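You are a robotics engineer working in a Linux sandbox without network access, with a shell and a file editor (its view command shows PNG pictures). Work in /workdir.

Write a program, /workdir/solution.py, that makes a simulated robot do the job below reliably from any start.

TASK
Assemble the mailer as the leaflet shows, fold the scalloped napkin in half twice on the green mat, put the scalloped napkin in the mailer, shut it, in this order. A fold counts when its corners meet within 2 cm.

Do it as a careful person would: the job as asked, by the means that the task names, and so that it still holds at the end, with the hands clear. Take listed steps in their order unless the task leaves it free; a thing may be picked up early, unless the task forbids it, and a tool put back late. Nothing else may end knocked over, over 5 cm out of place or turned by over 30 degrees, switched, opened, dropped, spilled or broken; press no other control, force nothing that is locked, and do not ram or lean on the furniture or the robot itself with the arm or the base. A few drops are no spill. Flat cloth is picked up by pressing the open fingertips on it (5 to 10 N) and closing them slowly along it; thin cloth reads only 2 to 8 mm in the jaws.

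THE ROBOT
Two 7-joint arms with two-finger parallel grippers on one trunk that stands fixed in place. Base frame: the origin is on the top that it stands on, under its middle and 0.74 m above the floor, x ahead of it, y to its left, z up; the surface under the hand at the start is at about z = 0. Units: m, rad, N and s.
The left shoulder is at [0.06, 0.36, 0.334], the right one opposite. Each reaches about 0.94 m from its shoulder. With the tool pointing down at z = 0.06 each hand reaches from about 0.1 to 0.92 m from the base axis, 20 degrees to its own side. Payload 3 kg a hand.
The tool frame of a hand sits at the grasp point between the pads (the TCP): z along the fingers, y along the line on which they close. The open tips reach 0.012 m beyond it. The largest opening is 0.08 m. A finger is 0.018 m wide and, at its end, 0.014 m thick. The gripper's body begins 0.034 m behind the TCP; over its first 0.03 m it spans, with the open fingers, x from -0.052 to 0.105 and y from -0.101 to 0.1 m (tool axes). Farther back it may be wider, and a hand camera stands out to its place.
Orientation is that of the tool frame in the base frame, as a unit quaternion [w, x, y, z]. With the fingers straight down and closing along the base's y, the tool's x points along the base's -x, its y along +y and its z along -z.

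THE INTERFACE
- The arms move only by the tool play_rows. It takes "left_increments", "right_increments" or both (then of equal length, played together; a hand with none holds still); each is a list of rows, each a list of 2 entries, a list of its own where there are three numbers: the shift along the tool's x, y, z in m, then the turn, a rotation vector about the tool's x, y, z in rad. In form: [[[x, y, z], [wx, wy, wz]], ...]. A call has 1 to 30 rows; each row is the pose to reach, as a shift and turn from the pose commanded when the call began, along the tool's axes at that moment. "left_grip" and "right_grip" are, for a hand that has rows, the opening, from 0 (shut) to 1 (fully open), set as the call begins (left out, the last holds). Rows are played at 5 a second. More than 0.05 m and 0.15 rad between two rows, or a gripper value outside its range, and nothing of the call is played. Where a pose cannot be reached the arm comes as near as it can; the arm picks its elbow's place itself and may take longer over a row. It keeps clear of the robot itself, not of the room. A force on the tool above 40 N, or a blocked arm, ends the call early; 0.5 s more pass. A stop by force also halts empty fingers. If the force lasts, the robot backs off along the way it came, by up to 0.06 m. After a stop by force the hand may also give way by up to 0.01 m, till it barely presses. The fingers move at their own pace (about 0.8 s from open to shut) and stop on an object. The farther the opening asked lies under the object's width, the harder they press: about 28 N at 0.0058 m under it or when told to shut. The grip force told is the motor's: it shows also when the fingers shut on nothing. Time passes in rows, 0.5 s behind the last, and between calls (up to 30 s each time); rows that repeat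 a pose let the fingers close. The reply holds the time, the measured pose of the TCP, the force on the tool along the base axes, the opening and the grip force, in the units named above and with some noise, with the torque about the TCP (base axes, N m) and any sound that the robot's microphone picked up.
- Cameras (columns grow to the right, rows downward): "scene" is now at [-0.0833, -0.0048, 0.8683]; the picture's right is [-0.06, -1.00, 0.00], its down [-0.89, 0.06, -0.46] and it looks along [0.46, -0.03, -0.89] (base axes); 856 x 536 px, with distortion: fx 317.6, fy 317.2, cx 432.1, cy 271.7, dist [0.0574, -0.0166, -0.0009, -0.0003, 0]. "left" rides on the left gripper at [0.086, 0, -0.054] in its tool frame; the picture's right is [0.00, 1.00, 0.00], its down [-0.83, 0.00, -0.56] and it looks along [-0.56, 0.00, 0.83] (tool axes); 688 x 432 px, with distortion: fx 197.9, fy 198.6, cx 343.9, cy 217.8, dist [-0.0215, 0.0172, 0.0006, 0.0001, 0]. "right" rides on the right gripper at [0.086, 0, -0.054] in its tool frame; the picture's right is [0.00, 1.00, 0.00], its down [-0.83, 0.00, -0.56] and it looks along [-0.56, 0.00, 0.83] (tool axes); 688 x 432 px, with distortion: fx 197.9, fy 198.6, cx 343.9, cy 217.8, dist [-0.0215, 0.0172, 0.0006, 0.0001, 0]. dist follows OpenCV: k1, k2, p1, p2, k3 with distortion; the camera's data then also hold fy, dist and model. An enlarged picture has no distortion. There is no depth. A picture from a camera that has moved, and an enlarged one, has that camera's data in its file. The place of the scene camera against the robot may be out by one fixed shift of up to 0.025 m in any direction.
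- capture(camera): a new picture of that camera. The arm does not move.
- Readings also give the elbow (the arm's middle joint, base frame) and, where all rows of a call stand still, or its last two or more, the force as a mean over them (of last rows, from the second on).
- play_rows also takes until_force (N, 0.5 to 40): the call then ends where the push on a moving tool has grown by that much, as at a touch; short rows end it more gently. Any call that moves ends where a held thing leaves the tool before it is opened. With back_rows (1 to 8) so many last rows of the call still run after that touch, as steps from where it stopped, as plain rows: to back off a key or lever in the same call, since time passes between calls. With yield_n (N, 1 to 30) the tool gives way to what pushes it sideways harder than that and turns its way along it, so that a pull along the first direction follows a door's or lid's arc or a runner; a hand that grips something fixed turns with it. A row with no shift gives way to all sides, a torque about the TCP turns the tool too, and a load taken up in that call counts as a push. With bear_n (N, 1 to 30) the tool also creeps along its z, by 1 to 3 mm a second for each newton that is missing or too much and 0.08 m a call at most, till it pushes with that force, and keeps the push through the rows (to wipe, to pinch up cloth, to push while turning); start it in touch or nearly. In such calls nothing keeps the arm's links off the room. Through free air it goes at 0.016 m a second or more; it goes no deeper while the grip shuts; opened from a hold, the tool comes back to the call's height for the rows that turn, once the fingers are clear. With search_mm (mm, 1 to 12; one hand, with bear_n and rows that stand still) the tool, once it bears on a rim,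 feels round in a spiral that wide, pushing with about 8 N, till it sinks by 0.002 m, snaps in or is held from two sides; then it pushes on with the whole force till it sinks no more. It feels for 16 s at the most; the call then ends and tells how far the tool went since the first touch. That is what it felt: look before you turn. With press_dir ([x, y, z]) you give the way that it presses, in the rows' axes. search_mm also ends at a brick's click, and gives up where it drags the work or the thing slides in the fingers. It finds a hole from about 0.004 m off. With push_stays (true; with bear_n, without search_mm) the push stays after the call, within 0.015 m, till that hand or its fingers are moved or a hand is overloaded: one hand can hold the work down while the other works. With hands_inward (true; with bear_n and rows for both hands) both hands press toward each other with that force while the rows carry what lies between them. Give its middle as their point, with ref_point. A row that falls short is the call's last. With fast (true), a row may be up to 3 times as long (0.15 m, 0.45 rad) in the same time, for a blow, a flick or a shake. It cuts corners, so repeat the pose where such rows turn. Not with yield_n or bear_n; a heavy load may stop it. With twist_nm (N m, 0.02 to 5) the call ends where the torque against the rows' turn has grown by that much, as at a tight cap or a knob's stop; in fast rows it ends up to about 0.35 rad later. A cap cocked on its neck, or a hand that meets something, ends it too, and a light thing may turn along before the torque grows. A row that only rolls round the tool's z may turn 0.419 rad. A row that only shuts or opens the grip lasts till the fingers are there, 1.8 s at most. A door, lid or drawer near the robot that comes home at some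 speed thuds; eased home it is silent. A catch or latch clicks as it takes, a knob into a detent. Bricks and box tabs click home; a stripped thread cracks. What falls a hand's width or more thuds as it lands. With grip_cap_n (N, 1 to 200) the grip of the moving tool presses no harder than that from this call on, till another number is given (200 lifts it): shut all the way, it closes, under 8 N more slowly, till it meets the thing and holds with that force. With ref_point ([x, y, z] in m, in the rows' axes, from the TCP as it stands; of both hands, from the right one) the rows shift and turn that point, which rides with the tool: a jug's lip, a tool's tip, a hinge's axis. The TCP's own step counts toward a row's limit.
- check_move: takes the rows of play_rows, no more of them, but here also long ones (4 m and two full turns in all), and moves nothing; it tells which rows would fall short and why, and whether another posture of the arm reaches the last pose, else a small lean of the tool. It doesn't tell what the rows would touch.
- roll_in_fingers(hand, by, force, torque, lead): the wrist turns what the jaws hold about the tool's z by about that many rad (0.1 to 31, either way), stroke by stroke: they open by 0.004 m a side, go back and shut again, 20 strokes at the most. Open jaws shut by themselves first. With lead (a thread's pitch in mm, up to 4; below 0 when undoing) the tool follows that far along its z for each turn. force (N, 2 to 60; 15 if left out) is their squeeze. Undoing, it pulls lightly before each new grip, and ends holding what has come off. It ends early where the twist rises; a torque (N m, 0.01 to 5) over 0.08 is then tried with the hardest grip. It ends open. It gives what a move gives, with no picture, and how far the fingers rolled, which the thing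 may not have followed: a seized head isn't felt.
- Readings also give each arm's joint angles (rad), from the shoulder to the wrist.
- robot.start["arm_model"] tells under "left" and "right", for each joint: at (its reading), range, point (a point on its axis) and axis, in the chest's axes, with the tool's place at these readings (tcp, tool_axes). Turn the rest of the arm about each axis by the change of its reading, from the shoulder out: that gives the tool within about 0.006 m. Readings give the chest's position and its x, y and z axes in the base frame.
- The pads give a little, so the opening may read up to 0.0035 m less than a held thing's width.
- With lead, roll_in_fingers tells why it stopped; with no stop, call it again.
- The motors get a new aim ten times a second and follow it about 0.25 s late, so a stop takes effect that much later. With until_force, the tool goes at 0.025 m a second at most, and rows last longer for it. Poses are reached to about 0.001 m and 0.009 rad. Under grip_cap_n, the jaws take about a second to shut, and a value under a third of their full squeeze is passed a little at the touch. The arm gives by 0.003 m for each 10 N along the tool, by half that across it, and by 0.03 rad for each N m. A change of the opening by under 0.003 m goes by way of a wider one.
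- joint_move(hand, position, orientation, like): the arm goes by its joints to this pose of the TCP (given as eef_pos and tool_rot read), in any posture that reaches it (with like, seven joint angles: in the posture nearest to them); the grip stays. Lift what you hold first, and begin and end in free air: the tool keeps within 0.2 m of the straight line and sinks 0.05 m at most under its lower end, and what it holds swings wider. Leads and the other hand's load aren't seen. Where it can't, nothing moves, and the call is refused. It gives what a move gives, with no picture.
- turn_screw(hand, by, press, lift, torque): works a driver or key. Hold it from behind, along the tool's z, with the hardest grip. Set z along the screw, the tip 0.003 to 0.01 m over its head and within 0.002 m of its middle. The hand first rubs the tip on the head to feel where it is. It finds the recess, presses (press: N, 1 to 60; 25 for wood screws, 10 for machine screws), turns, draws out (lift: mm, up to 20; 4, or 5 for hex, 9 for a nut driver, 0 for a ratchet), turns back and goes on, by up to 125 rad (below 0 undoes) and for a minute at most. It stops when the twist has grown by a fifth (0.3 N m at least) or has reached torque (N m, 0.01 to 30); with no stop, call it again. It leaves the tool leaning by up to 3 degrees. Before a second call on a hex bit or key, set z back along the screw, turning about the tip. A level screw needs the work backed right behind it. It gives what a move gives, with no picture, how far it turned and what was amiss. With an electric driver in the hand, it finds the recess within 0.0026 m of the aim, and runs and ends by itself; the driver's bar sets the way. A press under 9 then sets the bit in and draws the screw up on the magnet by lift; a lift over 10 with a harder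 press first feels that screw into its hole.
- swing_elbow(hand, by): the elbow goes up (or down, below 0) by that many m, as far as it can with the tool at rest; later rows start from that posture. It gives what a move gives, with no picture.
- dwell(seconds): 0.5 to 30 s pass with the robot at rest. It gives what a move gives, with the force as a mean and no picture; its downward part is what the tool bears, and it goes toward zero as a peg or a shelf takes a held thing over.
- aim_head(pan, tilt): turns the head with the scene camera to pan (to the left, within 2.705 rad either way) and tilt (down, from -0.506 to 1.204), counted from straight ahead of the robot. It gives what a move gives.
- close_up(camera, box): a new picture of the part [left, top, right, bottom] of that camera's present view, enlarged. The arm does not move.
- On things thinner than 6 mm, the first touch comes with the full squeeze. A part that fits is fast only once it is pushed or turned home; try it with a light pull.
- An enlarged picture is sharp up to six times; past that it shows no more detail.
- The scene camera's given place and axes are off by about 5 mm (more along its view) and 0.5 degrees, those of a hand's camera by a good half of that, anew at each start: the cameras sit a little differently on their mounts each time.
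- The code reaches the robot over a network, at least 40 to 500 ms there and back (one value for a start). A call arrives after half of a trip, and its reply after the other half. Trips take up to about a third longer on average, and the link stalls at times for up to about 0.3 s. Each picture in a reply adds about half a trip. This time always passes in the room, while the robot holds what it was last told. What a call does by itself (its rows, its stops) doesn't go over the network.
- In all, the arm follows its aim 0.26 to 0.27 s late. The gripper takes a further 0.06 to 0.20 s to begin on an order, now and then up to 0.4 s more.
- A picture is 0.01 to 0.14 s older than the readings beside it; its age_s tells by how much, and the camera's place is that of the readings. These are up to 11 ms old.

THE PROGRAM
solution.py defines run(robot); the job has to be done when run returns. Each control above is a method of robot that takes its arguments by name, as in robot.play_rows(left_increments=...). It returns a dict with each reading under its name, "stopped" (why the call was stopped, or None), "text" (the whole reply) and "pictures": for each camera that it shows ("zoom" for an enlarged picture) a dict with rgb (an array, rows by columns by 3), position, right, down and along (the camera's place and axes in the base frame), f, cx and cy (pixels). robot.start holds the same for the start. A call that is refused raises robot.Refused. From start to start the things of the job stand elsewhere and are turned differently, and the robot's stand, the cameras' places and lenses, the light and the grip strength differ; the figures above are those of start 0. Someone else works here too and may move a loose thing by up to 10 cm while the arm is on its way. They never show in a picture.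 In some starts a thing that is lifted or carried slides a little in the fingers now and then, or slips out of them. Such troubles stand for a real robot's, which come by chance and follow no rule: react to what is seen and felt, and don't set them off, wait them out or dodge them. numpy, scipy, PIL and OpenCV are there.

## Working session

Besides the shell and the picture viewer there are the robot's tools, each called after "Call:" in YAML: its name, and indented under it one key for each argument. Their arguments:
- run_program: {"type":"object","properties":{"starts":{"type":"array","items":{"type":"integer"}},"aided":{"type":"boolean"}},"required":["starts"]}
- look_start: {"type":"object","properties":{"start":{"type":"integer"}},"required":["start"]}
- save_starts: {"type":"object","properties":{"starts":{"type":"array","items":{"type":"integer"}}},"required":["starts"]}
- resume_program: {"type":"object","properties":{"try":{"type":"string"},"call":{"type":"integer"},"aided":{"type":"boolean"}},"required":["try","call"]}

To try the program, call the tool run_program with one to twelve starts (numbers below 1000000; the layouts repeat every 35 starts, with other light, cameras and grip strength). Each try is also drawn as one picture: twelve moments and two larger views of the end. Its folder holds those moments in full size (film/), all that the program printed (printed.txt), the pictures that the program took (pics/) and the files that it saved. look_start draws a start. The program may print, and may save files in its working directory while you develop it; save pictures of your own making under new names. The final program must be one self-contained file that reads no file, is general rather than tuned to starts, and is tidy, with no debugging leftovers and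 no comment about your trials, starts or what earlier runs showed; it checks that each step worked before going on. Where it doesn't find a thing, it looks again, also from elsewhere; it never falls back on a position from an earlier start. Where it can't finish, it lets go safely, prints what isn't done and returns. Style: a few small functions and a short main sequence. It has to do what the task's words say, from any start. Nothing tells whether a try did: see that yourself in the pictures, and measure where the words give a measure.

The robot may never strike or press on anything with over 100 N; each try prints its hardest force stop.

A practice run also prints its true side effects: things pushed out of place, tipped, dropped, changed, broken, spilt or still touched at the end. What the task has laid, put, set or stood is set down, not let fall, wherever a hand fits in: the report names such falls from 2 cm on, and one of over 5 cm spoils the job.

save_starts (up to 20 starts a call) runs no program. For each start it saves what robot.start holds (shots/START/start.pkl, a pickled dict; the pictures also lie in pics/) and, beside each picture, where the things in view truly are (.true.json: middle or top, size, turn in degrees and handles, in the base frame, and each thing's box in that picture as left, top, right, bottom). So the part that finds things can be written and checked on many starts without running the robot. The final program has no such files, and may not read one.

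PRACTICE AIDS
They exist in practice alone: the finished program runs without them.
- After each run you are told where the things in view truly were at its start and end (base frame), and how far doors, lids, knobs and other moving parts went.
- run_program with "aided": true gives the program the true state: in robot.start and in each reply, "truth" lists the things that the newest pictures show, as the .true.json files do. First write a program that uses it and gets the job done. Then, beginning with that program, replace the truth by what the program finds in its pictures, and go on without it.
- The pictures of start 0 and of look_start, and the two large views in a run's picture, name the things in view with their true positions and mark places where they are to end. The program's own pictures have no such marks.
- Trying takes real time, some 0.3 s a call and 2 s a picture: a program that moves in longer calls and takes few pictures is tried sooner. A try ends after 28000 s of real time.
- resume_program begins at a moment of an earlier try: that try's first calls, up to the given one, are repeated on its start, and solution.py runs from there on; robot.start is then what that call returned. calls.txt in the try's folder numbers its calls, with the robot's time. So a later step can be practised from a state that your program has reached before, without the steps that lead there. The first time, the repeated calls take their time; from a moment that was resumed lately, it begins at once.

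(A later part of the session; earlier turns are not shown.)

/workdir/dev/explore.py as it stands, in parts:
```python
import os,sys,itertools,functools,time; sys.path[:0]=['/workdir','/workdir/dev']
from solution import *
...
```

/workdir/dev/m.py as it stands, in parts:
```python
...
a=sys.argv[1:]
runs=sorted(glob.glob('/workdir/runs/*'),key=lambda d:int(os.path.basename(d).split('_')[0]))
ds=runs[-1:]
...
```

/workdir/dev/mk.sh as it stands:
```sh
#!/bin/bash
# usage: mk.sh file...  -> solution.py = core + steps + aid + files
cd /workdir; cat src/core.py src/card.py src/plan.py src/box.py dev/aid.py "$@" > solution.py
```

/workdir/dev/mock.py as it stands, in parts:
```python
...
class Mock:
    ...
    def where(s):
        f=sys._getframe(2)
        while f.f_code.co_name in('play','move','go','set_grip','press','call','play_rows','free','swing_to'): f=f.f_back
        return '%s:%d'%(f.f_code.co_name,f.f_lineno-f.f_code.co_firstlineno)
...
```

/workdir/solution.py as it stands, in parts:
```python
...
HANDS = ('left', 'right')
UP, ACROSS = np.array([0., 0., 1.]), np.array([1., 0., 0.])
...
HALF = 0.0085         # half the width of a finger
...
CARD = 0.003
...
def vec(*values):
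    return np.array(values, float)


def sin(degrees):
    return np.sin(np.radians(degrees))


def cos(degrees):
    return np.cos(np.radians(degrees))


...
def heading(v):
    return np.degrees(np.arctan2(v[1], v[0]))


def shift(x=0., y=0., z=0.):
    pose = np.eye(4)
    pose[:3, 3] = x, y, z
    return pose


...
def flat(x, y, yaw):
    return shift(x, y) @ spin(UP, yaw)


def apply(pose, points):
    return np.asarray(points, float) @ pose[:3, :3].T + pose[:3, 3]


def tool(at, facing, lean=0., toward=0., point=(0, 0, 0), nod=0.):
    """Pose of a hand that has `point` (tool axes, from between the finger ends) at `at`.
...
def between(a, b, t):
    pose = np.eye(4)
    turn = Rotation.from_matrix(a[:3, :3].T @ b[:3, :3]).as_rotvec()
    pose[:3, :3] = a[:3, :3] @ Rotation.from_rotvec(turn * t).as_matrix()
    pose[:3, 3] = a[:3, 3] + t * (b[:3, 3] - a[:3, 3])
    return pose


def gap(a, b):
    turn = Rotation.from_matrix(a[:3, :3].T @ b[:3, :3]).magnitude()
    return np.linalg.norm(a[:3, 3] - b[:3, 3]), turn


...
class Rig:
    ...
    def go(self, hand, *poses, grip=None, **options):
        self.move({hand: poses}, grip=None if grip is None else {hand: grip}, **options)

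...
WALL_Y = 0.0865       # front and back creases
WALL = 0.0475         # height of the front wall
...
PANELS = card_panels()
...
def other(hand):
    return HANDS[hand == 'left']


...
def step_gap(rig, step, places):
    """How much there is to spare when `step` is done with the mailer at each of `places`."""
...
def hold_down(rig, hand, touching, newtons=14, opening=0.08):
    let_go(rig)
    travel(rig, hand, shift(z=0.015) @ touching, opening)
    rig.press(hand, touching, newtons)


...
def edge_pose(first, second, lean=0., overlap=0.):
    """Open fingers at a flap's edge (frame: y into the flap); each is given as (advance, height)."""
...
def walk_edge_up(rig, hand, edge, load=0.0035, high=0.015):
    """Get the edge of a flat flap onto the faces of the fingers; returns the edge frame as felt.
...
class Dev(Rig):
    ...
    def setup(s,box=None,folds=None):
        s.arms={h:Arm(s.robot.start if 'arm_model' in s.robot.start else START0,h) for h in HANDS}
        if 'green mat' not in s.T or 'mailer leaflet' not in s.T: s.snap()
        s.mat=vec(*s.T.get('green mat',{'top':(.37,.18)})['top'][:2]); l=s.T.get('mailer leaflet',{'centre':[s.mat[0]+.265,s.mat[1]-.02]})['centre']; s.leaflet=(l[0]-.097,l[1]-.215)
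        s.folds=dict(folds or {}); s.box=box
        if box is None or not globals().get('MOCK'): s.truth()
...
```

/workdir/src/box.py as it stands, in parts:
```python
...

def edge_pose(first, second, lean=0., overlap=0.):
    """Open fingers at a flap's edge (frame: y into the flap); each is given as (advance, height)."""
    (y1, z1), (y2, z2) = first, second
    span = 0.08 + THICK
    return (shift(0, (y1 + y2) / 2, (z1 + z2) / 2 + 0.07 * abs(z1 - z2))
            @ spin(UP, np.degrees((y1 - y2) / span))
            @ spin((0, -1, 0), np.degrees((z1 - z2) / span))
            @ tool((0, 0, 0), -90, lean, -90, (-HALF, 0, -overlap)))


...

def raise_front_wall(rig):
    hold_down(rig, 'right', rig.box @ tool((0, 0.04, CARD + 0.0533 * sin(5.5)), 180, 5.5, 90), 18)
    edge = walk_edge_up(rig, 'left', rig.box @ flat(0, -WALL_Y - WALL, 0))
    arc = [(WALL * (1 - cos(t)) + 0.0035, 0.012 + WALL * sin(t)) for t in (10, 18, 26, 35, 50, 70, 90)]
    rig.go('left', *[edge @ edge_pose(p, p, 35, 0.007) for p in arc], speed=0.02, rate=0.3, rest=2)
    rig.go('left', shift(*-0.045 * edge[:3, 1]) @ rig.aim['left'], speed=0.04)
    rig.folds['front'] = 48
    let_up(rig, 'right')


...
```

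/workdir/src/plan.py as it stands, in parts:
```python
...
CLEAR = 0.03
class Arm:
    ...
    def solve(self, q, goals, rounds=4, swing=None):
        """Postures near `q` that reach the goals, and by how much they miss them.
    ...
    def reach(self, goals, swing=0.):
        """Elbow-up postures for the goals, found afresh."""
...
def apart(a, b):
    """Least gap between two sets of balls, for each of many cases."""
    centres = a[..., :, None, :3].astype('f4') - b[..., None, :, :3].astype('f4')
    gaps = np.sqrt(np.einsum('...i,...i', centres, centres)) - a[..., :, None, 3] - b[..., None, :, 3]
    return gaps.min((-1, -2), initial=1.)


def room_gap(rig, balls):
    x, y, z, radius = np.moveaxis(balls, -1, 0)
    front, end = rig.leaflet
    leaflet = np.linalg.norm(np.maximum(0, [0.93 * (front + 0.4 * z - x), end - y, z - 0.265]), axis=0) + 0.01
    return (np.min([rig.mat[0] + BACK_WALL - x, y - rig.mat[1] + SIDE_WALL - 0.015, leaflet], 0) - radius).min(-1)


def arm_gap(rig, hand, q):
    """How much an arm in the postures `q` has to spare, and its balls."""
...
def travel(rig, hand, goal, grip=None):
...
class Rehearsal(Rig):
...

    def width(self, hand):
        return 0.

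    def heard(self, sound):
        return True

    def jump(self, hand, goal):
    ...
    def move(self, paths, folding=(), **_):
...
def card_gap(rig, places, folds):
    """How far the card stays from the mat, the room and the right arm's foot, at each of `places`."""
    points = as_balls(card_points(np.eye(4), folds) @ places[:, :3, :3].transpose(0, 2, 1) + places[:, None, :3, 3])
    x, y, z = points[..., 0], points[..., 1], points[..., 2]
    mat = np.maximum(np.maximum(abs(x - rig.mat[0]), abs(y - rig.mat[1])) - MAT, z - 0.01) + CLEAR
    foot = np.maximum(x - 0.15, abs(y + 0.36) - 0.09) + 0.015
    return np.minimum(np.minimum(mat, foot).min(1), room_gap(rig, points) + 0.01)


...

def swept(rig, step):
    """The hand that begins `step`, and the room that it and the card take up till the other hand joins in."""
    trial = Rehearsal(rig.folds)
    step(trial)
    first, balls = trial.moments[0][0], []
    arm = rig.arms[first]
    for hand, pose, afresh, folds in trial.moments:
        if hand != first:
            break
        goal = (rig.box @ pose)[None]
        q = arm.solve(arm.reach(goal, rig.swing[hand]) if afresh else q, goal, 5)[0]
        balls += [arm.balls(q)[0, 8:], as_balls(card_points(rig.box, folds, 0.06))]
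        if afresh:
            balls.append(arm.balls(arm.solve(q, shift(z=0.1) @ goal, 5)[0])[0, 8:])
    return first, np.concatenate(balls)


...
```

View /tmp/a.png

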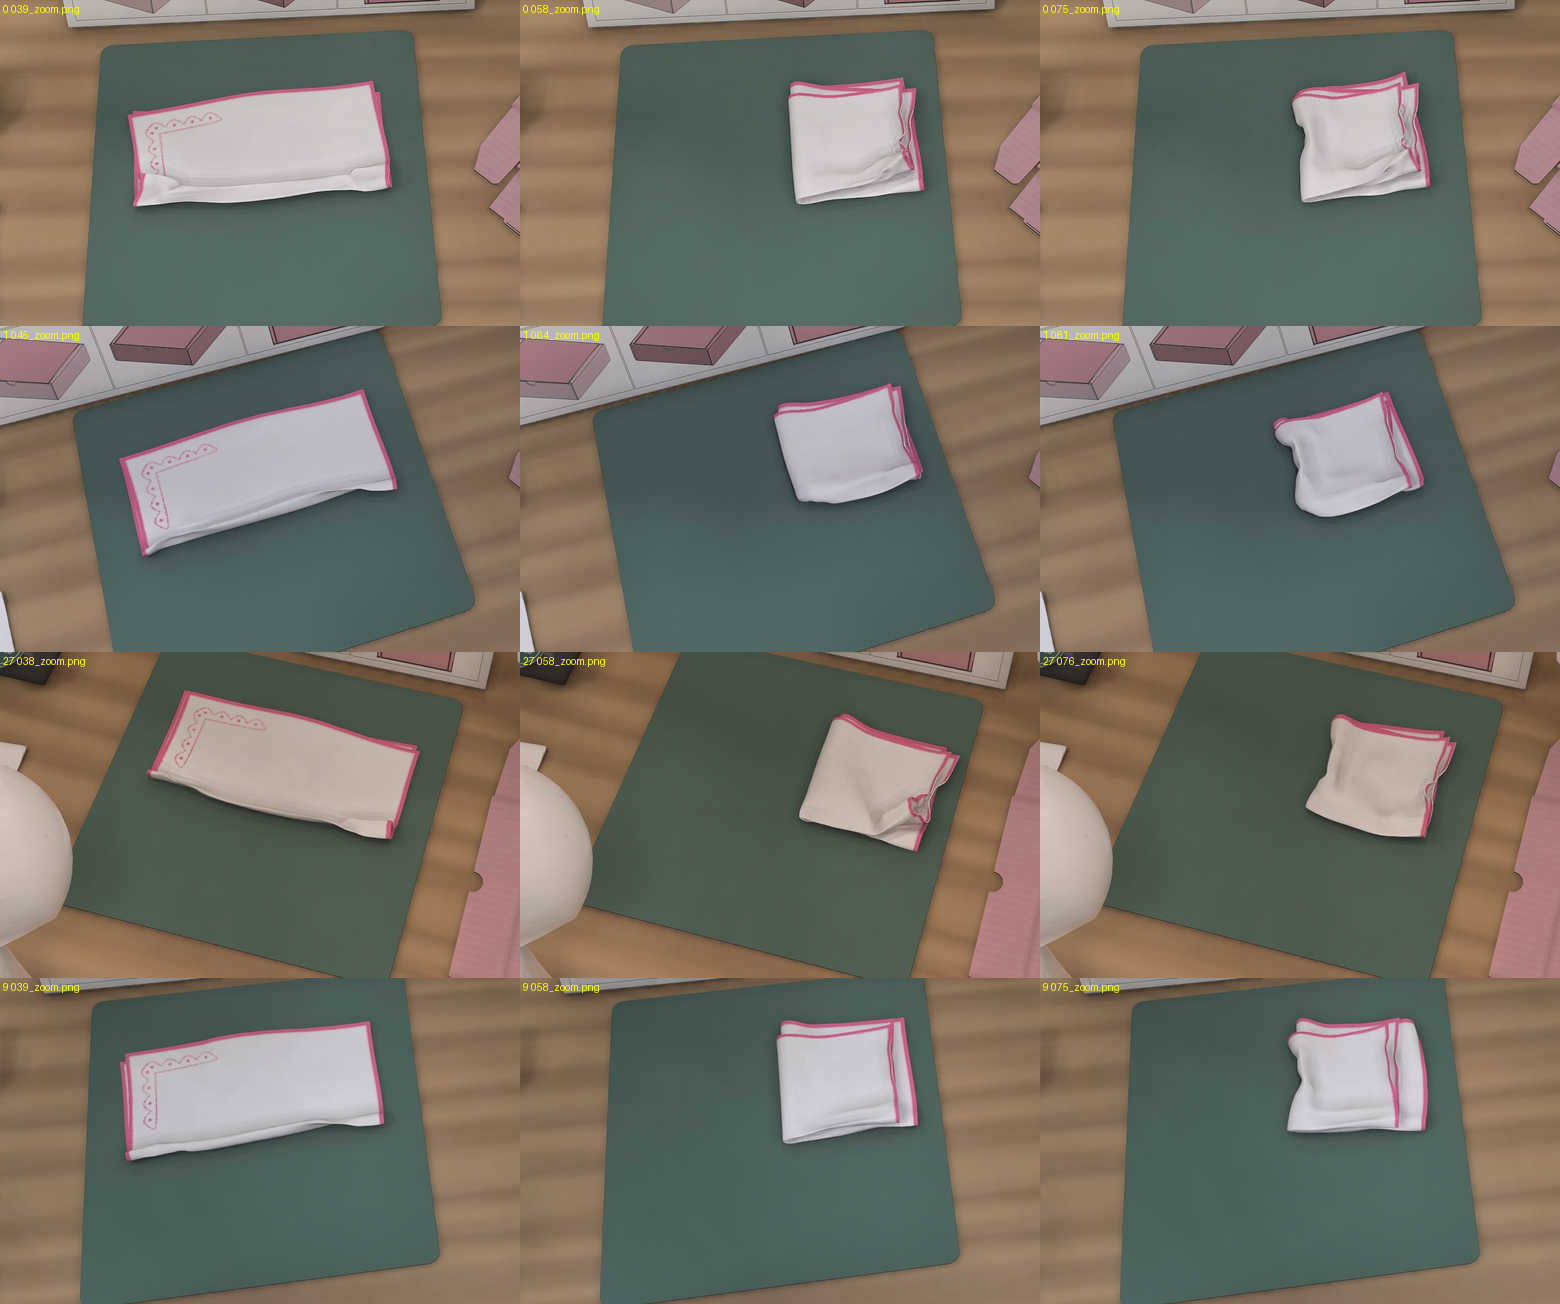

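```bash
cd /workdir; cat > /tmp/feas.py <<'E'
import sys; sys.path[:0]=['/workdir','/workdir/dev']
import solution as S,mock,numpy as np,cv2,functools
from solution import *
S.MOCK=True
def gait(rig,hand,facing,lean):
    hold_down(rig, other(hand), rig.box @ tool((0, 0.04, CARD + (0.0533 if facing%180==0 else .0085) * sin(lean)), facing, lean, 90), 18)
    edge = walk_edge_up(rig, hand, rig.box @ flat(0, -WALL_Y - WALL, 0))
    arc = [(WALL * (1 - cos(t)) + 0.0035, 0.012 + WALL * sin(t)) for t in (10, 18, 26, 35, 50, 70, 90)]
    rig.go(hand, *[edge @ edge_pose(p, p, 35, 0.007) for p in arc])
S.card_gap=lambda rig,places,folds:np.ones(len(places))
img=np.zeros((1100,1100,3),np.uint8); L=[]
for st in range(35):
    m=mock.Mock(st); r=Dev(m); r.setup(); L.append((heading(r.box[:,0])%360,st,r))
    for n,(p,c,w,o) in PANELS.items():
        P=apply(r.box,np.c_[o,np.zeros(len(o))]); cv2.fillPoly(img,[np.c_[(0.3-P[:,1])*1000,(0.85-P[:,0])*1000].astype(np.int32)],(180,150,255))
cv2.rectangle(img,(570,700),(750,940),(0,255,0),1); cv2.circle(img,(660,790),5,(0,255,0)); cv2.circle(img,(300,850),5,(0,255,0)); cv2.imwrite('/tmp/a.png',cv2.resize(img,None,fx=.6,fy=.6))
V=[(h,f,l) for h in HANDS for f,l in((180,5.5),(0,5.5),(90,12))]
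print(V)
for yaw,st,r in sorted(L,key=lambda x:x[0]):
    g=[step_gap(r,lambda t:gait(t,*v),r.box[None])[0] for v in V]
    print('%2d mat %.2f %.2f box %.2f %.2f %3.0f'%(st,*r.mat,*r.box[:2,3],yaw),' '.join('%4.0f'%(1000*x) for x in g))
E
python3 /tmp/feas.py
```

```text
[('left', 180, 5.5), ('left', 0, 5.5), ('left', 90, 12), ('right', 180, 5.5), ('right', 0, 5.5), ('right', 90, 12)]
 2 mat 0.37 0.18 box 0.33 -0.23  70  -36  -36  -30   -7   -7   23
11 mat 0.32 0.13 box 0.26 -0.27  79  -76  -65  -97    6    9   25
 3 mat 0.37 0.18 box 0.30 -0.20  82   -7   -7   -5   -6   -6   24
 6 mat 0.32 0.08 box 0.26 -0.29  84  -53  -56  -88    2    6   13
 8 mat 0.37 0.23 box 0.39 -0.21  87  -17  -17  -17  -10  -10   19
30 mat 0.37 0.18 box 0.28 -0.27  94   -2 -104 -137   -7   -4    8
 1 mat 0.37 0.03 box 0.31 -0.43 114  -40  -40  -40  -36  -36  -41
 7 mat 0.32 0.13 box 0.35 -0.28 118   -3   -3  -36  -19  -19    1
34 mat 0.32 0.13 box 0.46 -0.27 118  -38  -38  -38  -38  -38  -38
 9 mat 0.32 0.13 box 0.34 -0.36 120  -39  -39   -7  -22  -22   -4
26 mat 0.32 0.13 box 0.45 -0.25 131  -31  -31  -31  -28  -28  -12
 0 mat 0.37 0.08 box 0.41 -0.34 133    1    1    1  -32  -32  -13
16 mat 0.37 0.18 box 0.40 -0.27 135   32   32   28  -36  -36   -9
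10 mat 0.37 0.18 box 0.39 -0.25 137   27   27   22  -43  -43   -8
29 mat 0.37 0.13 box 0.34 -0.29 144    1    2   36  -58  -58  -13
17 mat 0.32 0.13 box 0.34 -0.25 145   -0   -1  -11  -64  -64  -24
18 mat 0.37 0.18 box 0.34 -0.29 156    9   12   48  -69  -69  -73
21 mat 0.37 0.08 box 0.24 -0.34 161 -196  -22  -20  -75  -75  -63
31 mat 0.37 0.18 box 0.26 -0.28 161  -85   12    4  -71  -71  -90
12 mat 0.37 0.18 box 0.41 -0.25 174   58   51   39  -90  -90  -84
27 mat 0.37 0.23 box 0.34 -0.11 179   62   63   63  -77  -77  -88
 5 mat 0.37 0.13 box 0.29 -0.24 181  -42   21   43  -76  -76  -88
25 mat 0.37 0.08 box 0.30 -0.31 200   21   21   27  -84  -84  -96
 4 mat 0.32 0.13 box 0.27 -0.28 204    9   15   14  -65  -69  -61
24 mat 0.37 0.03 box 0.26 -0.33 204    3    3    1  -88  -90  -71
22 mat 0.37 0.28 box 0.24 -0.18 216  -46   -8   -8  -24  -32  -11
13 mat 0.32 0.13 box 0.35 -0.24 221   23    8   23  -32  -38  -38
32 mat 0.37 0.18 box 0.27 -0.30 223  -12  -12  -12 -185 -185 -185
28 mat 0.37 0.18 box 0.28 -0.30 225   -6   -6   -6 -172 -172 -172
15 mat 0.37 0.08 box 0.43 -0.35 233    5   -3   10  -56  -57  -77
19 mat 0.37 0.08 box 0.26 -0.32 233  -28  -28  -28  -37  -66  -37
23 mat 0.37 0.18 box 0.26 -0.31 238  -33  -33  -33  -39  -65  -39
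14 mat 0.37 0.18 box 0.30 -0.25 250  -19  -19  -19 -209 -209 -209
20 mat 0.32 0.03 box 0.29 -0.36 273 -102 -102 -102 -451 -451 -451
33 mat 0.37 0.18 box 0.23 -0.22 292  -64  -64  -64 -353 -353 -353
```

View /tmp/a.png

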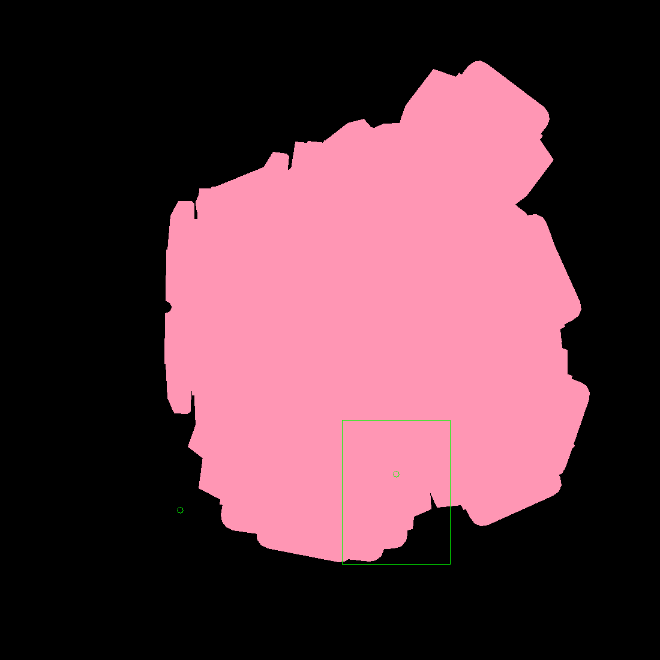

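```bash
cd /workdir; python3 - <<'E'
from PIL import Image
ims=[Image.open(f'shots/{s}/pics/000_scene.png').convert('RGB') for s in (30,6,9,1)]
W=Image.new('RGB',(1712,1072))
for i,m in enumerate(ims): W.paste(m,(i%2*856,i//2*536))
W.save('/tmp/a.png')
E
ls runs/061_start9/film | head -20
```

```text
00_0s.png
01_11s.png
02_18s.png
03_32s.png
04_38s.png
05_54s.png
06_60s.png
07_74s.png
08_80s.png
09_92s.png
10_101s.png
11_107s.png
```

View /tmp/a.png

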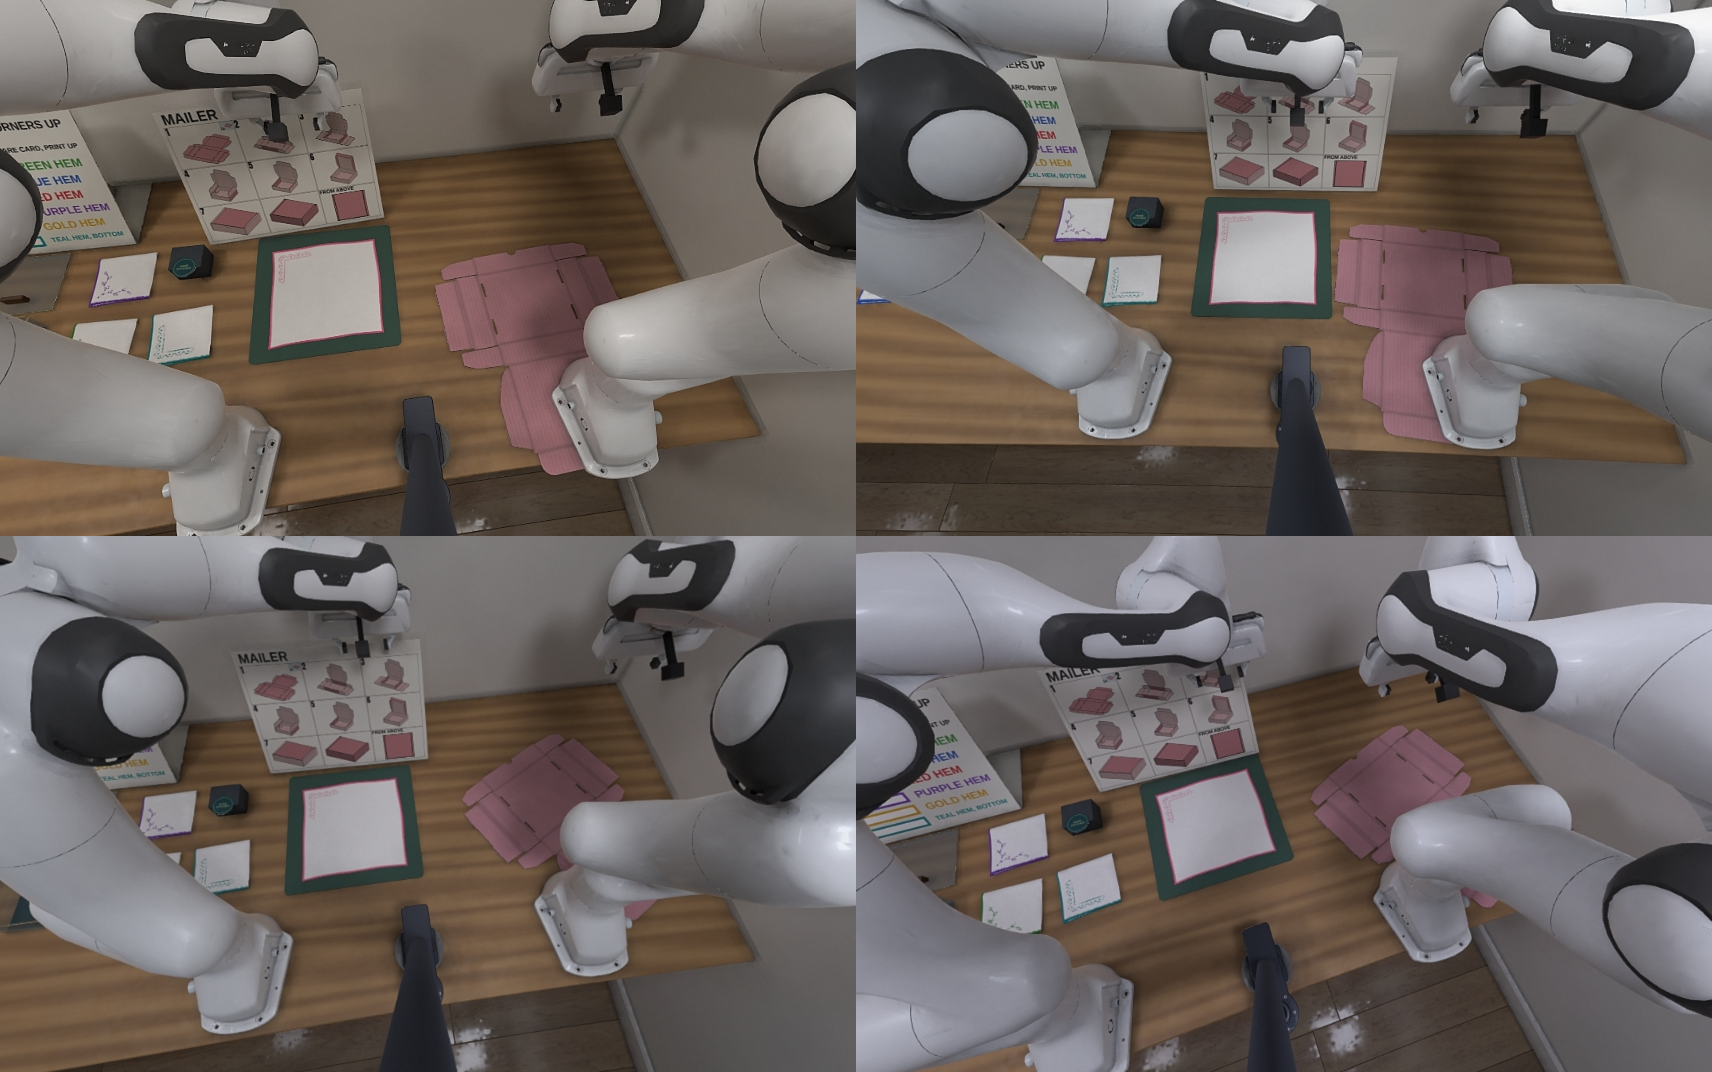

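View /workdir/runs/061_start9/film.png

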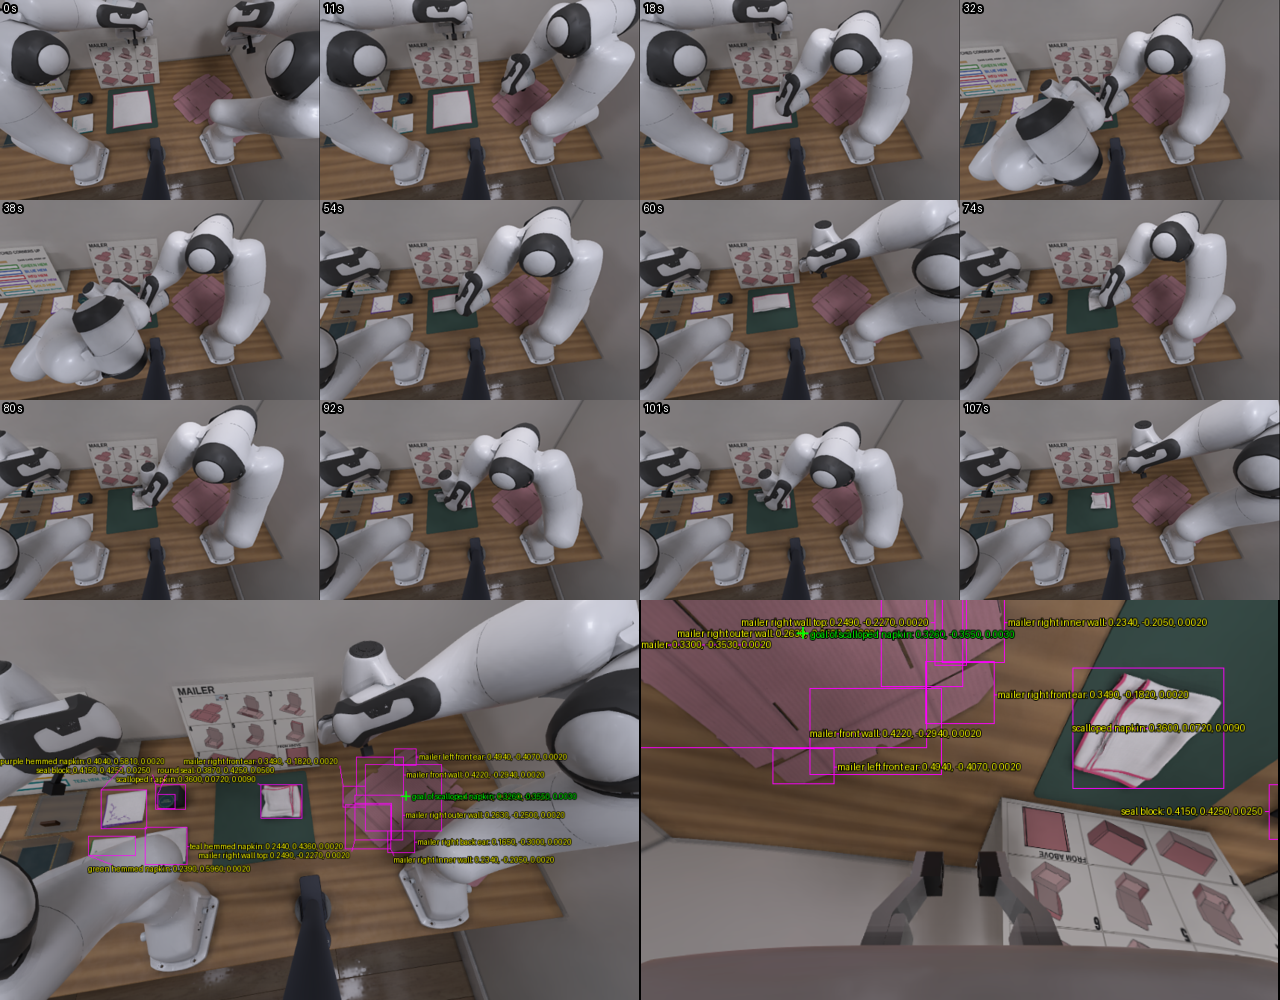

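```bash
cd /workdir
python3 - <<'E'
s=open('src/plan.py').read()
s=s.replace("""    foot = np.maximum(x - 0.15, abs(y + 0.36) - 0.09) + 0.015
    return np.minimum(np.minimum(mat, foot).min(1), room_gap(rig, points) + 0.01)""",
"""    foot = np.where(z > 0.01, np.maximum(x - 0.15, abs(y + 0.36) - 0.09) + 0.015, x + 0.1)
    return np.minimum(np.minimum(mat, foot).min(1), room_gap(rig, points) + 0.01)""")
s=s.replace('''def swept(rig, step):''','''def best_carry(rig, goals):
    """The grip on the flat blank, and its path, that get nearest to one of the places `goals`."""
    paths = np.array([[shift(*4 * t * (1 - t) * vec(*bow)) @ between(rig.box, goal, t) for t in np.linspace(0, 1, 13)]
                      for goal in goals for bow in ((0, 0), (0, -.05), (.05, -.03), (.1, -.03))])
    grips = edge_grips()
    room = np.array([card_gap(rig, path, rig.folds) for path in paths])
    room = np.tile(np.maximum(room, room - min(room[0, 0] - CLEAR, 0)), (len(grips), 1)) + 0.005
    q, balls = {}, {}
    for i in range(paths.shape[1]):
        for hand, arm in rig.arms.items():
            poses = np.concatenate([paths[:, i] @ grip[hand] for grip in grips])
            q[hand], miss = arm.solve(q[hand] if i else arm.reach(poses), poses, 5)
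            spare, balls[hand] = arm_gap(rig, hand, q[hand])
            room[:, i] = np.minimum(room[:, i], np.where(miss > 0.004, -miss, spare))
        room[:, i] = np.minimum(room[:, i], apart(balls['left'][:, 8:], balls['right']) + 0.01)
    room = np.minimum.accumulate(np.minimum(room, CLEAR + 0.01), 1).reshape(len(grips), len(paths), -1)
    to_go = np.array([[min(np.dot(gap(place, goal), (1, 0.2)) for goal in goals) for place in path] for path in paths])
    worth = np.minimum(room, 10 * room - 0.22) - 0.5 * (to_go + 0.03 * (to_go > 0.001))
    grip, path, end = np.unravel_index(np.argmax(worth[..., 2:]), worth[..., 2:].shape)
    rig.spare = room[grip, path, end + 2]
    return grips[grip], list(paths[path, 1:end + 3])


def swept(rig, step):''')
s=s.replace("""    def width(self, hand):
        return 0.
""","""    def width(self, hand):
        return 0.

    def force(self, hand):
        return np.zeros(3)
""")
open('src/plan.py','w').write(s)
s=open('src/box.py').read()
s=s.replace('''def edge_pose(''','''def edge_grips():
    """Pairs of hand poses in which the flat blank is clamped between the shut fingers, by opposite edges."""
    pairs = [[(x, y, 0), (-x, y, 180)] for x, y in ((.1255, .245), (.177, .105), (.177, -.105), (.1985, 0))]
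    pairs += [[(x, .13, 90), (x, -.13, 270)] for x in (.137, -.137)]
    return [{hand: tool((x, y, 0.0009), out + 90 - 90 * sign, point=(-sign * HALF, 0, 0))
             for hand, (x, y, out), sign in zip(HANDS, pair[::order], signs)}
            for pair in pairs for order in (1, -1) for signs in ((1, 1), (1, -1), (-1, 1), (-1, -1))]


def carry_blank(rig, grip, path):
    outward = (grip['left'] - grip['right'])[:3, 3]
    outward /= np.linalg.norm(outward)

    def hands(places, out, z=0.):
        return {hand: [place @ shift(*side * out * outward + z * UP) @ grip[hand] for place in places]
                for hand, side in zip(HANDS, (1, -1))}
    for hand, (pose,) in hands([rig.box], 0.01, 0.02).items():
        travel(rig, hand, pose, grip=0)
    rig.move(hands([rig.box], 0.01), speed=0.03)
    for out in np.arange(0, -0.0035, -0.0006):
        rig.move(hands([rig.box], out), speed=0.015, rest=2)
        if (rig.force('left') - rig.force('right')) @ rig.box[:3, :3] @ outward > 5:
            break
    rig.move(hands(path, out), speed=0.06, rate=0.25, rest=1)
    rig.box = path[-1]
    rig.move(hands([rig.box], 0.008), speed=0.02)
    rig.move(hands([rig.box], 0.008, 0.05))


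def edge_pose(''')
s=s.replace("""def raise_front_wall(rig):
    hold_down(rig, 'right', rig.box @ tool((0, 0.04, CARD + 0.0533 * sin(5.5)), 180, 5.5, 90), 18)""","""def raise_front_wall(rig, facing=180):
    hold_down(rig, 'right', rig.box @ tool((0, 0.04, CARD + 0.0533 * sin(5.5)), facing, 5.5, 90), 18)""")
open('src/box.py','w').write(s)
E
sed -n '/def /,$p' dev/gait_ok.py | head -50; cat > /tmp/feas.py <<'E'
import sys,time; sys.path[:0]=['/workdir','/workdir/dev']
import solution as S,mock,numpy as np,cv2,functools
from solution import *
S.MOCK=True
L=[]
for st in range(35):
    m=mock.Mock(st); r=Dev(m); r.setup(); L.append((heading(r.box[:,0])%360,st,r))
for yaw,st,r in sorted(L,key=lambda x:x[0]):
    t=time.time()
    places = np.array([flat(x, r.mat[1] - y, yaw) for x in np.arange(0.3, 0.5, 0.03) for y in np.arange(0.32, 0.48, 0.03) for yaw in range(150,221,10)])
    g=step_gap(r,raise_front_wall,places); good=places[g>=min(g.max()-.004,.04)]
    out='%2d mat %.2f %.2f box %.2f %.2f %3.0f best %.0f n%d |'%(st,*r.mat,*r.box[:2,3],yaw,1000*g.max(),len(good))
    for i in range(5):
        if step_gap(r,raise_front_wall,r.box[None])[0]>=min(g.max()-.008,CLEAR): break
        d=[np.dot(gap(r.box,p),(1,.2)) for p in good]; o=np.argsort(d); goals=good[o[[0,len(o)//4,len(o)//2]]]
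        grip,path=best_carry(r,goals); r.box=path[-1]
        out+=' (%.2f %.2f %.0f s%.0f L%.2f,%.2f)'%(r.box[0,3],r.box[1,3]-r.mat[1],heading(r.box[:,0])%360,1000*r.spare,*grip['left'][:2,3])
    print(out,'%.0fs'%(time.time()-t))
E
dev/mk.sh; python3 /tmp/feas.py
```

```text
def run(robot):
    b=Bot(robot)
    c,M=b.frame(); M=Rz(rad(173.6)); W=lambda x,y,z:c+M@V(x,y,z); Z=V(0,0,1)
    u=-M[:,1]; yaw=np.arctan2(u[1],u[0]); e=np.cross(Z,u)
    Rl=down(yaw-np.pi); Rr=Rv(e,rad(-5.5))@down(yaw-np.pi/2)
    b.move(right=(W(0,0.04,0.1),Rr),left=(W(0,-0.18,0.30),Rl),grip=0.08)
    b.press('right',W(0,0.04,0.003+0.0533*np.sin(rad(5.5))),f=24); b.show('hold')
    F=lambda:b.T['mailer front wall']['now']
    S=0.0933; L=0.047
    def pose(P1,P2,beta,ov=0):
        "P1,P2: (advance,height) of the leading faces, ov up from the tip"
        (i1,h1),(i2,h2)=P1,P2
        R=Rv(Z,(i1-i2)/S)@Rv(u,(h1-h2)/S)@Rv(e,rad(beta))@Rl
        P=o+Z*((h1+h2)/2+abs(h1-h2)*0.07)-u*(i1+i2)/2
        return P-R@V(-0.0085,0,0.0124-ov),R
    o=W(0.0,-0.134,0)
    p,R=pose((-0.004,0),(-0.008,0),0)
    b.go('left',p+Z*0.02,R); b.go('left',p-Z*0.0002,R,step=0.005,hold=1); b.show('down',['left'])
    b.go('left',p-Z*0.0002,R,hold=9,bear_n=4,press_dir=(R.T@-u).tolist()); b.show('edge',['left']); print(b.last['left_torque'])
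    o=o-u*((b.cmd['left'][0]-p)@-u-0.004)
    a=0.003; H=0.015
    def st(tag,*P):
        b.move(left=[pose(P1,P2,0) for P1,P2 in P],hold=2,turn=0.04,step=0.002); b.show(tag+' T%s'%b.last['left_torque'],['left'])
    st('load',((a,0),(-0.004,0))); a+=0.0005
    st('lift',((a,H),(-0.004,0)))
    st('swap',((a,H),(0,0)),((a,H),(a,0)),((a-0.002,H),(a+0.0007,0)),((-0.002,H),(a+0.0007,0)))
    st('level',((-0.002,0),(a+0.0007,0)),((a,0),(a,0)))
    if F()<.5: return
    # hinge now about 12 mm up
    def arc(t,beta,ov=0.009):
        P=(L*(1-np.cos(rad(t)))+a,0.012+L*np.sin(rad(t))); return pose(P,P,beta,ov)
    b.move(left=[pose((a,H),(a,H),be,(H-0.017*np.sin(rad(be)))/np.cos(rad(be))) for be in (8,16,24,32)],hold=2); b.show('lean',['left'])
    for t,beta in((10,35),(18,35),(26,35),(35,35),(50,35),(70,35),(90,35)):
        b.move(left=[arc(t,beta,0.007)],turn=0.06,step=0.005,hold=2); b.show('arc%d'%t)
        if t in(35,90):
            p,R=b.cmd['left']
            b.zoom(W(0,-0.1,0.03),0.4)
    b.go('left',p+u*0.04,step=0.005); b.show('off',['left'])
    for i in (1,3,10):
        b.call('dwell',seconds=i); b.show('wait',[])
 2 mat 0.37 0.18 box 0.33 -0.23  70 best 62 n44 | (0.42 -0.44 180 s32 L0.19,-0.10) 1s
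11 mat 0.32 0.13 box 0.26 -0.27  79 best 48 n4 | (0.40 -0.45 180 s17 L0.19,-0.10) 1s
 3 mat 0.37 0.18 box 0.30 -0.20  82 best 61 n34 | (0.40 -0.38 164 s40 L0.19,-0.10) 1s
 6 mat 0.32 0.08 box 0.26 -0.29  84 best 41 n1 | (0.37 -0.46 164 s30 L0.19,-0.10) (0.40 -0.47 167 s20 L0.19,-0.10) (0.40 -0.47 169 s21 L0.19,-0.10) (0.42 -0.48 171 s16 L0.19,-0.10) (0.39 -0.44 180 s16 L0.14,-0.14) 5s
 8 mat 0.37 0.23 box 0.39 -0.21  87 best 62 n30 | (0.39 -0.41 160 s37 L0.21,0.00) 1s
30 mat 0.37 0.18 box 0.28 -0.27  94 best 62 n52 | (0.39 -0.35 160 s35 L0.19,-0.10) 1s
 1 mat 0.37 0.03 box 0.31 -0.43 114 best 58 n43 | (0.45 -0.41 180 s40 L0.19,-0.10) 1s
 7 mat 0.32 0.13 box 0.35 -0.28 118 best 58 n16 | (0.38 -0.43 180 s37 L0.19,-0.10) (0.42 -0.44 180 s40 L0.19,-0.10) 2s
34 mat 0.32 0.13 box 0.46 -0.27 118 best 57 n10 | (0.44 -0.42 149 s25 L0.19,0.10) (0.44 -0.42 154 s18 L0.19,0.10) (0.42 -0.44 180 s-0 L0.21,-0.00) 3s
 9 mat 0.32 0.13 box 0.34 -0.36 120 best 53 n5 | (0.38 -0.43 172 s39 L0.19,-0.10) (0.38 -0.43 179 s39 L-0.14,-0.14) (0.41 -0.45 183 s19 L0.19,-0.10) (0.43 -0.46 184 s24 L0.19,-0.10) (0.43 -0.45 185 s19 L0.19,-0.10) 5s
26 mat 0.32 0.13 box 0.45 -0.25 131 best 58 n21 | (0.45 -0.39 156 s34 L0.19,0.10) (0.45 -0.40 160 s27 L0.19,0.10) (0.45 -0.40 163 s18 L0.19,0.10) (0.47 -0.41 167 s11 L0.19,0.10) (0.45 -0.41 180 s24 L0.14,-0.14) 5s
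 0 mat 0.37 0.08 box 0.41 -0.34 133 best 59 n15 | (0.42 -0.41 164 s36 L0.19,-0.10) (0.40 -0.43 176 s30 L-0.14,-0.14) 2s
16 mat 0.37 0.18 box 0.40 -0.27 135 best 61 n34 | (0.39 -0.38 180 s40 L0.21,0.00) 1s
10 mat 0.37 0.18 box 0.39 -0.25 137 best 62 n47 | (0.42 -0.41 170 s40 L0.19,-0.10) 1s
29 mat 0.37 0.13 box 0.34 -0.29 144 best 58 n28 | (0.45 -0.38 190 s29 L0.21,-0.00) 1s
17 mat 0.32 0.13 box 0.34 -0.25 145 best 58 n20 | (0.42 -0.44 180 s40 L0.19,-0.10) 1s
18 mat 0.37 0.18 box 0.34 -0.29 156 best 61 n34 | (0.39 -0.44 180 s35 L0.19,-0.10) 1s
21 mat 0.37 0.08 box 0.24 -0.34 161 best 59 n36 | (0.42 -0.41 170 s30 L-0.14,-0.14) 1s
31 mat 0.37 0.18 box 0.26 -0.28 161 best 61 n31 | (0.42 -0.41 180 s23 L-0.14,-0.14) 1s
12 mat 0.37 0.18 box 0.41 -0.25 174 best 62 n36 | 0s
27 mat 0.37 0.23 box 0.34 -0.11 179 best 62 n42 | 0s
 5 mat 0.37 0.13 box 0.29 -0.24 181 best 58 n28 | (0.39 -0.41 210 s40 L-0.14,-0.14) 1s
25 mat 0.37 0.08 box 0.30 -0.31 200 best 59 n47 | (0.39 -0.44 180 s40 L-0.14,-0.14) 1s
 4 mat 0.32 0.13 box 0.27 -0.28 204 best 48 n5 | (0.34 -0.43 208 s35 L-0.14,-0.14) (0.35 -0.46 208 s33 L-0.14,-0.14) (0.36 -0.45 208 s27 L-0.14,-0.14) (0.36 -0.45 209 s22 L-0.14,-0.14) 4s
24 mat 0.37 0.03 box 0.26 -0.33 204 best 59 n51 | (0.36 -0.38 210 s40 L-0.14,-0.14) 1s
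22 mat 0.37 0.28 box 0.24 -0.18 216 best 62 n35 | (0.39 -0.44 180 s34 L-0.14,-0.14) 1s
13 mat 0.32 0.13 box 0.35 -0.24 221 best 58 n17 | (0.39 -0.44 200 s32 L-0.14,-0.14) 1s
32 mat 0.37 0.18 box 0.27 -0.30 223 best 61 n34 | (0.39 -0.44 220 s40 L-0.14,-0.14) 1s
28 mat 0.37 0.18 box 0.28 -0.30 225 best 62 n51 | (0.39 -0.44 220 s40 L-0.14,-0.14) 1s
15 mat 0.37 0.08 box 0.43 -0.35 233 best 59 n41 | (0.42 -0.41 220 s35 L-0.14,-0.14) 1s
19 mat 0.37 0.08 box 0.26 -0.32 233 best 59 n42 | (0.36 -0.44 210 s40 L-0.14,-0.14) 1s
23 mat 0.37 0.18 box 0.26 -0.31 238 best 62 n57 | (0.39 -0.44 220 s40 L-0.14,-0.14) 1s
14 mat 0.37 0.18 box 0.30 -0.25 250 best 62 n60 | (0.39 -0.44 220 s40 L-0.14,-0.14) 1s
20 mat 0.32 0.03 box 0.29 -0.36 273 best 56 n17 | (0.35 -0.46 243 s34 L-0.21,0.00) (0.36 -0.41 210 s28 L-0.14,-0.14) 2s
33 mat 0.37 0.18 box 0.23 -0.22 292 best 61 n26 | (0.39 -0.44 220 s22 L-0.19,0.10) 1s
```

```bash
cd /workdir; for d in runs/05[4-9]* runs/060*; do echo $d $(grep -h -E 'variant|fold1' $d/printed.txt | cut -c1-110 | tr '\n' ' '); done | grep fold1 | cut -c6-; ls runs/061_start0/pics | head -8; cat runs/061_start0/pics/*zoom.json | head -c 700; df -h /workdir | tail -1
```

```text
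054_start25 variant (15, 3, 0.085, 0.025, 'flip', 0.03, -0.045, 0.04) fold1 [[91, 124, 4], [94, -120, 4], [94, -120, 5], [86, 125, 5]] 0.49 0.021
055_start25 variant (15, 5, 0.085, 0.02, 'ridge', 0.025, 0.05, 0.04) fold1 [[85, 129, 4], [92, -116, 4], [93, -118, 5], [88, 127, 4]] 0.49 0.021
057_start0 variant (25, 0.085, 0.025, None, 0.03, 0.005, 0, 0.007, 0.05, 0.005) fold1 [[-20, -80, 4], [102, -126, 4], [105, -134, 4], [117, 63, 4]] 0.38 0.045
057_start1 variant (0, 0.105, 0.04, 0.0015, 0.03, 0.003, 25, 0.007, 0.06, 0.005) fold1 [[81, 130, 4], [93, -114, 4], [97, -113, 5], [79, 131, 4]] 0.5 0.02
057_start20 variant (20, 0.085, 0.03, 0.0005, 0.035, 0.005, 0, 0.006, 0.07, 0.005) fold1 [[93, 124, 4], [94, -120, 4], [92, -121, 5], [89, 124, 5]] 0.49 0.02
057_start21 variant (15, 0.085, 0.03, 0.0005, 0.04, 0.005, 25, 0.006, 0.04, 0.005) fold1 [[76, 134, 4], [94, -109, 4], [95, -107, 5], [65, 136, 4]] 0.5 0.025
057_start25 variant (15, 0.085, 0.04, 0.0015, 0.03, 0.0, 15, 0.008, 0.06, 0.0) fold1 [[91, 125, 4], [91, -119, 4], [93, -119, 5], [88, 125, 5]] 0.48 0.021
058_start0 variant (30, 2, 3, 20) fold1 [[67, 129, 4], [78, -116, 4], [86, -130, 4], [99, 114, 4]] 0.54 0.023 span 260
058_start1 variant (30, 2, 6, 20) fold1 [[91, 127, 4], [97, -117, 4], [101, -116, 5], [87, 129, 5]] 0.5 0.02 span 246
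058_start12 variant (40, 7, 2, 0) fold1 [[77, 127, 4], [82, -118, 4], [102, -112, 4], [85, 132, 4]] 0.53 0.02 span 250
058_start14 variant (20, 8, 3, 20) fold1 [[86, 128, 4], [93, -117, 4], [93, -118, 5], [85, 126, 5]] 0.49 0.021 span 246
058_start2 variant (24, 4, 4, 0) fold1 [[82, 125, 4], [80, -120, 4], [83, -131, 5], [102, 113, 4]] 0.53 0.02 span 256
058_start20 variant (30, 8, 0, 30) fold1 [[90, 126, 4], [97, -118, 4], [98, -120, 5], [89, 124, 5]] 0.5 0.023 span 246
058_start21 variant (24, 7, 0, 20) fold1 [[77, 128, 4], [86, -116, 4], [107, -118, 4], [98, 127, 4]] 0.54 0.021 span 248
058_start25 variant (16, 10, 0, 20) fold1 [[69, 131, 4], [81, -113, 4], [84, -116, 5], [77, 128, 4]] 0.49 0.028 span 247
058_start3 variant (20, 8, 0, 0) fold1 [[80, 131, 4], [93, -113, 4], [92, -129, 4], [110, 114, 4]] 0.54 0.019 span 260
058_start4 variant (36, 2, 3, 30) fold1 [[79, 127, 4], [84, -118, 4], [106, -118, 4], [98, 127, 4]] 0.54 0.021 span 246
058_start5 variant (30, 5, 3, 30) fold1 [[82, 127, 4], [82, -118, 4], [72, -133, 4], [101, 110, 4]] 0.53 0.018 span 260
058_start9 variant (50, 7, 0, 30) fold1 [[71, 131, 4], [84, -114, 4], [106, -110, 4], [84, 134, 4]] 0.53 0.023 span 248
059_start0 variant ('A', 30, 40, 8, 0, 40) fold1 [[92,124,4],[94,-120,4],[92,-124,5],[90,120,5]] span 248
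059_start1 variant ('B', 35, 40, 8, 1, 50) fold1 [[-136,119,4],[-123,-125,4],[118,-116,4],[109,128,4]] span 346
059_start12 variant ('B', 30, 34, 10, 0, 30) fold1 [[80,130,4],[70,-114,4],[102,-121,4],[101,123,4]] span 252
059_start14 variant ('C', 20, 30, 10, 1, 50) fold1 [[-16,-73,4],[120,-118,4],[123,-119,4],[116,70,4]] span 195
059_start2 variant ('C', 30, 40, 8, 2, 40) fold1 [[-28,-68,4],[79,-133,4],[86,-160,4],[129,80,4]] span 244
059_start20 variant ('A', 40, 50, 12, 0, 50) fold1 [[-30,-66,4],[103,-130,4],[110,-135,4],[115,72,4]] span 207
059_start21 variant ('B', 45, 50, 12, 1, 40) fold1 [[65,136,4],[98,-106,4],[100,-104,5],[58,136,5]] span 245
059_start25 variant ('C', 40, 50, 12, 2, 30) fold1 [[84,123,4],[81,-120,4],[80,-122,5],[80,123,5]] span 245
059_start3 variant ('A', 30, 40, 12, 1, 30) fold1 [[77,132,4],[83,-113,4],[104,-118,4],[100,126,4]] span 251
059_start4 variant ('B', 35, 40, 12, 2, 50) fold1 [[-16,-89,4],[95,-125,8],[114,-126,5],[129,82,4]] span 224
059_start5 variant ('C', 30, 40, 12, 0, 40) fold1 [[-23,-77,4],[109,-112,4],[114,-115,4],[117,69,4]] span 202
059_start9 variant ('A', 20, 30, 10, 2, 40) fold1 [[-26,-75,4],[98,-136,4],[97,-148,4],[138,67,4]] span 219
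060_start0 variant ('T', 36, 14, 40, 9, 0, 36, 14) fold1 [[79,126,4],[84,-118,4],[95,-125,4],[105,120,4]] span 252
060_start1 variant ('Q', 40, 30, 40, 9, 1, 36, 30) fold1 [[98,129,4],[102,-116,4],[82,-118,5],[79,126,5]] span 248
060_start14 variant ('T', 30, 20, 44, 10, 1, 50, 20) fold1 [[75,125,4],[80,-119,4],[100,-127,4],[101,118,4]] span 253
060_start2 variant ('T', 40, 14, 44, 10, 2, 44, 14) fold1 [[72,135,4],[98,-108,4],[93,-114,5],[71,129,5]] span 250
060_start20 variant ('T', 40, 20, 40, 9, 2, 36, 20) fold1 [[87,122,4],[85,-122,4],[100,-114,4],[84,130,4]] span 252
060_start3 variant ('Q', 36, 14, 44, 10, 0, 44, 30) fold1 [[78,126,4],[82,-119,4],[85,-125,5],[89,120,4]] span 251
060_start4 variant ('T', 36, 30, 40, 9, 1, 30, 14) fold1 [[75,130,4],[77,-115,4],[79,-123,5],[94,121,4]] span 253
060_start9 variant ('Q', 44, 20, 40, 9, 2, 30, 20) fold1 [[84,122,4],[84,-123,4],[79,-127,5],[83,117,5]] span 249
000_left.json
000_left.png
000_right.json
000_right.png
000_scene.json
000_scene.png
039_zoom.json
039_zoom.png
{"position": [-0.0833, -0.0048, 0.8683], "right": [-0.0632, -0.998, 0.0], "down": [-0.8858, 0.0561, -0.4607], "along": [0.4598, -0.0291, -0.8875], "f": 1671.9, "cx": 621.3, "cy": 266.5, "age_s": 0.021}{"position": [-0.0833, -0.0048, 0.8683], "right": [-0.0632, -0.998, 0.0], "down": [-0.8858, 0.0561, -0.4607], "along": [0.4598, -0.0291, -0.8875], "f": 1671.9, "cx": 621.3, "cy": 266.5, "age_s": 0.024}{"position": [-0.0833, -0.0048, 0.8683], "right": [-0.0632, -0.998, 0.0], "down": [-0.8858, 0.0561, -0.4607], "along": [0.4598, -0.0291, -0.8875], "f": 1671.9, "cx": 621.3, "cy": 266.5, "age_s": 0.038}/dev/vda        252G  2.2G   79G   3% /
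```

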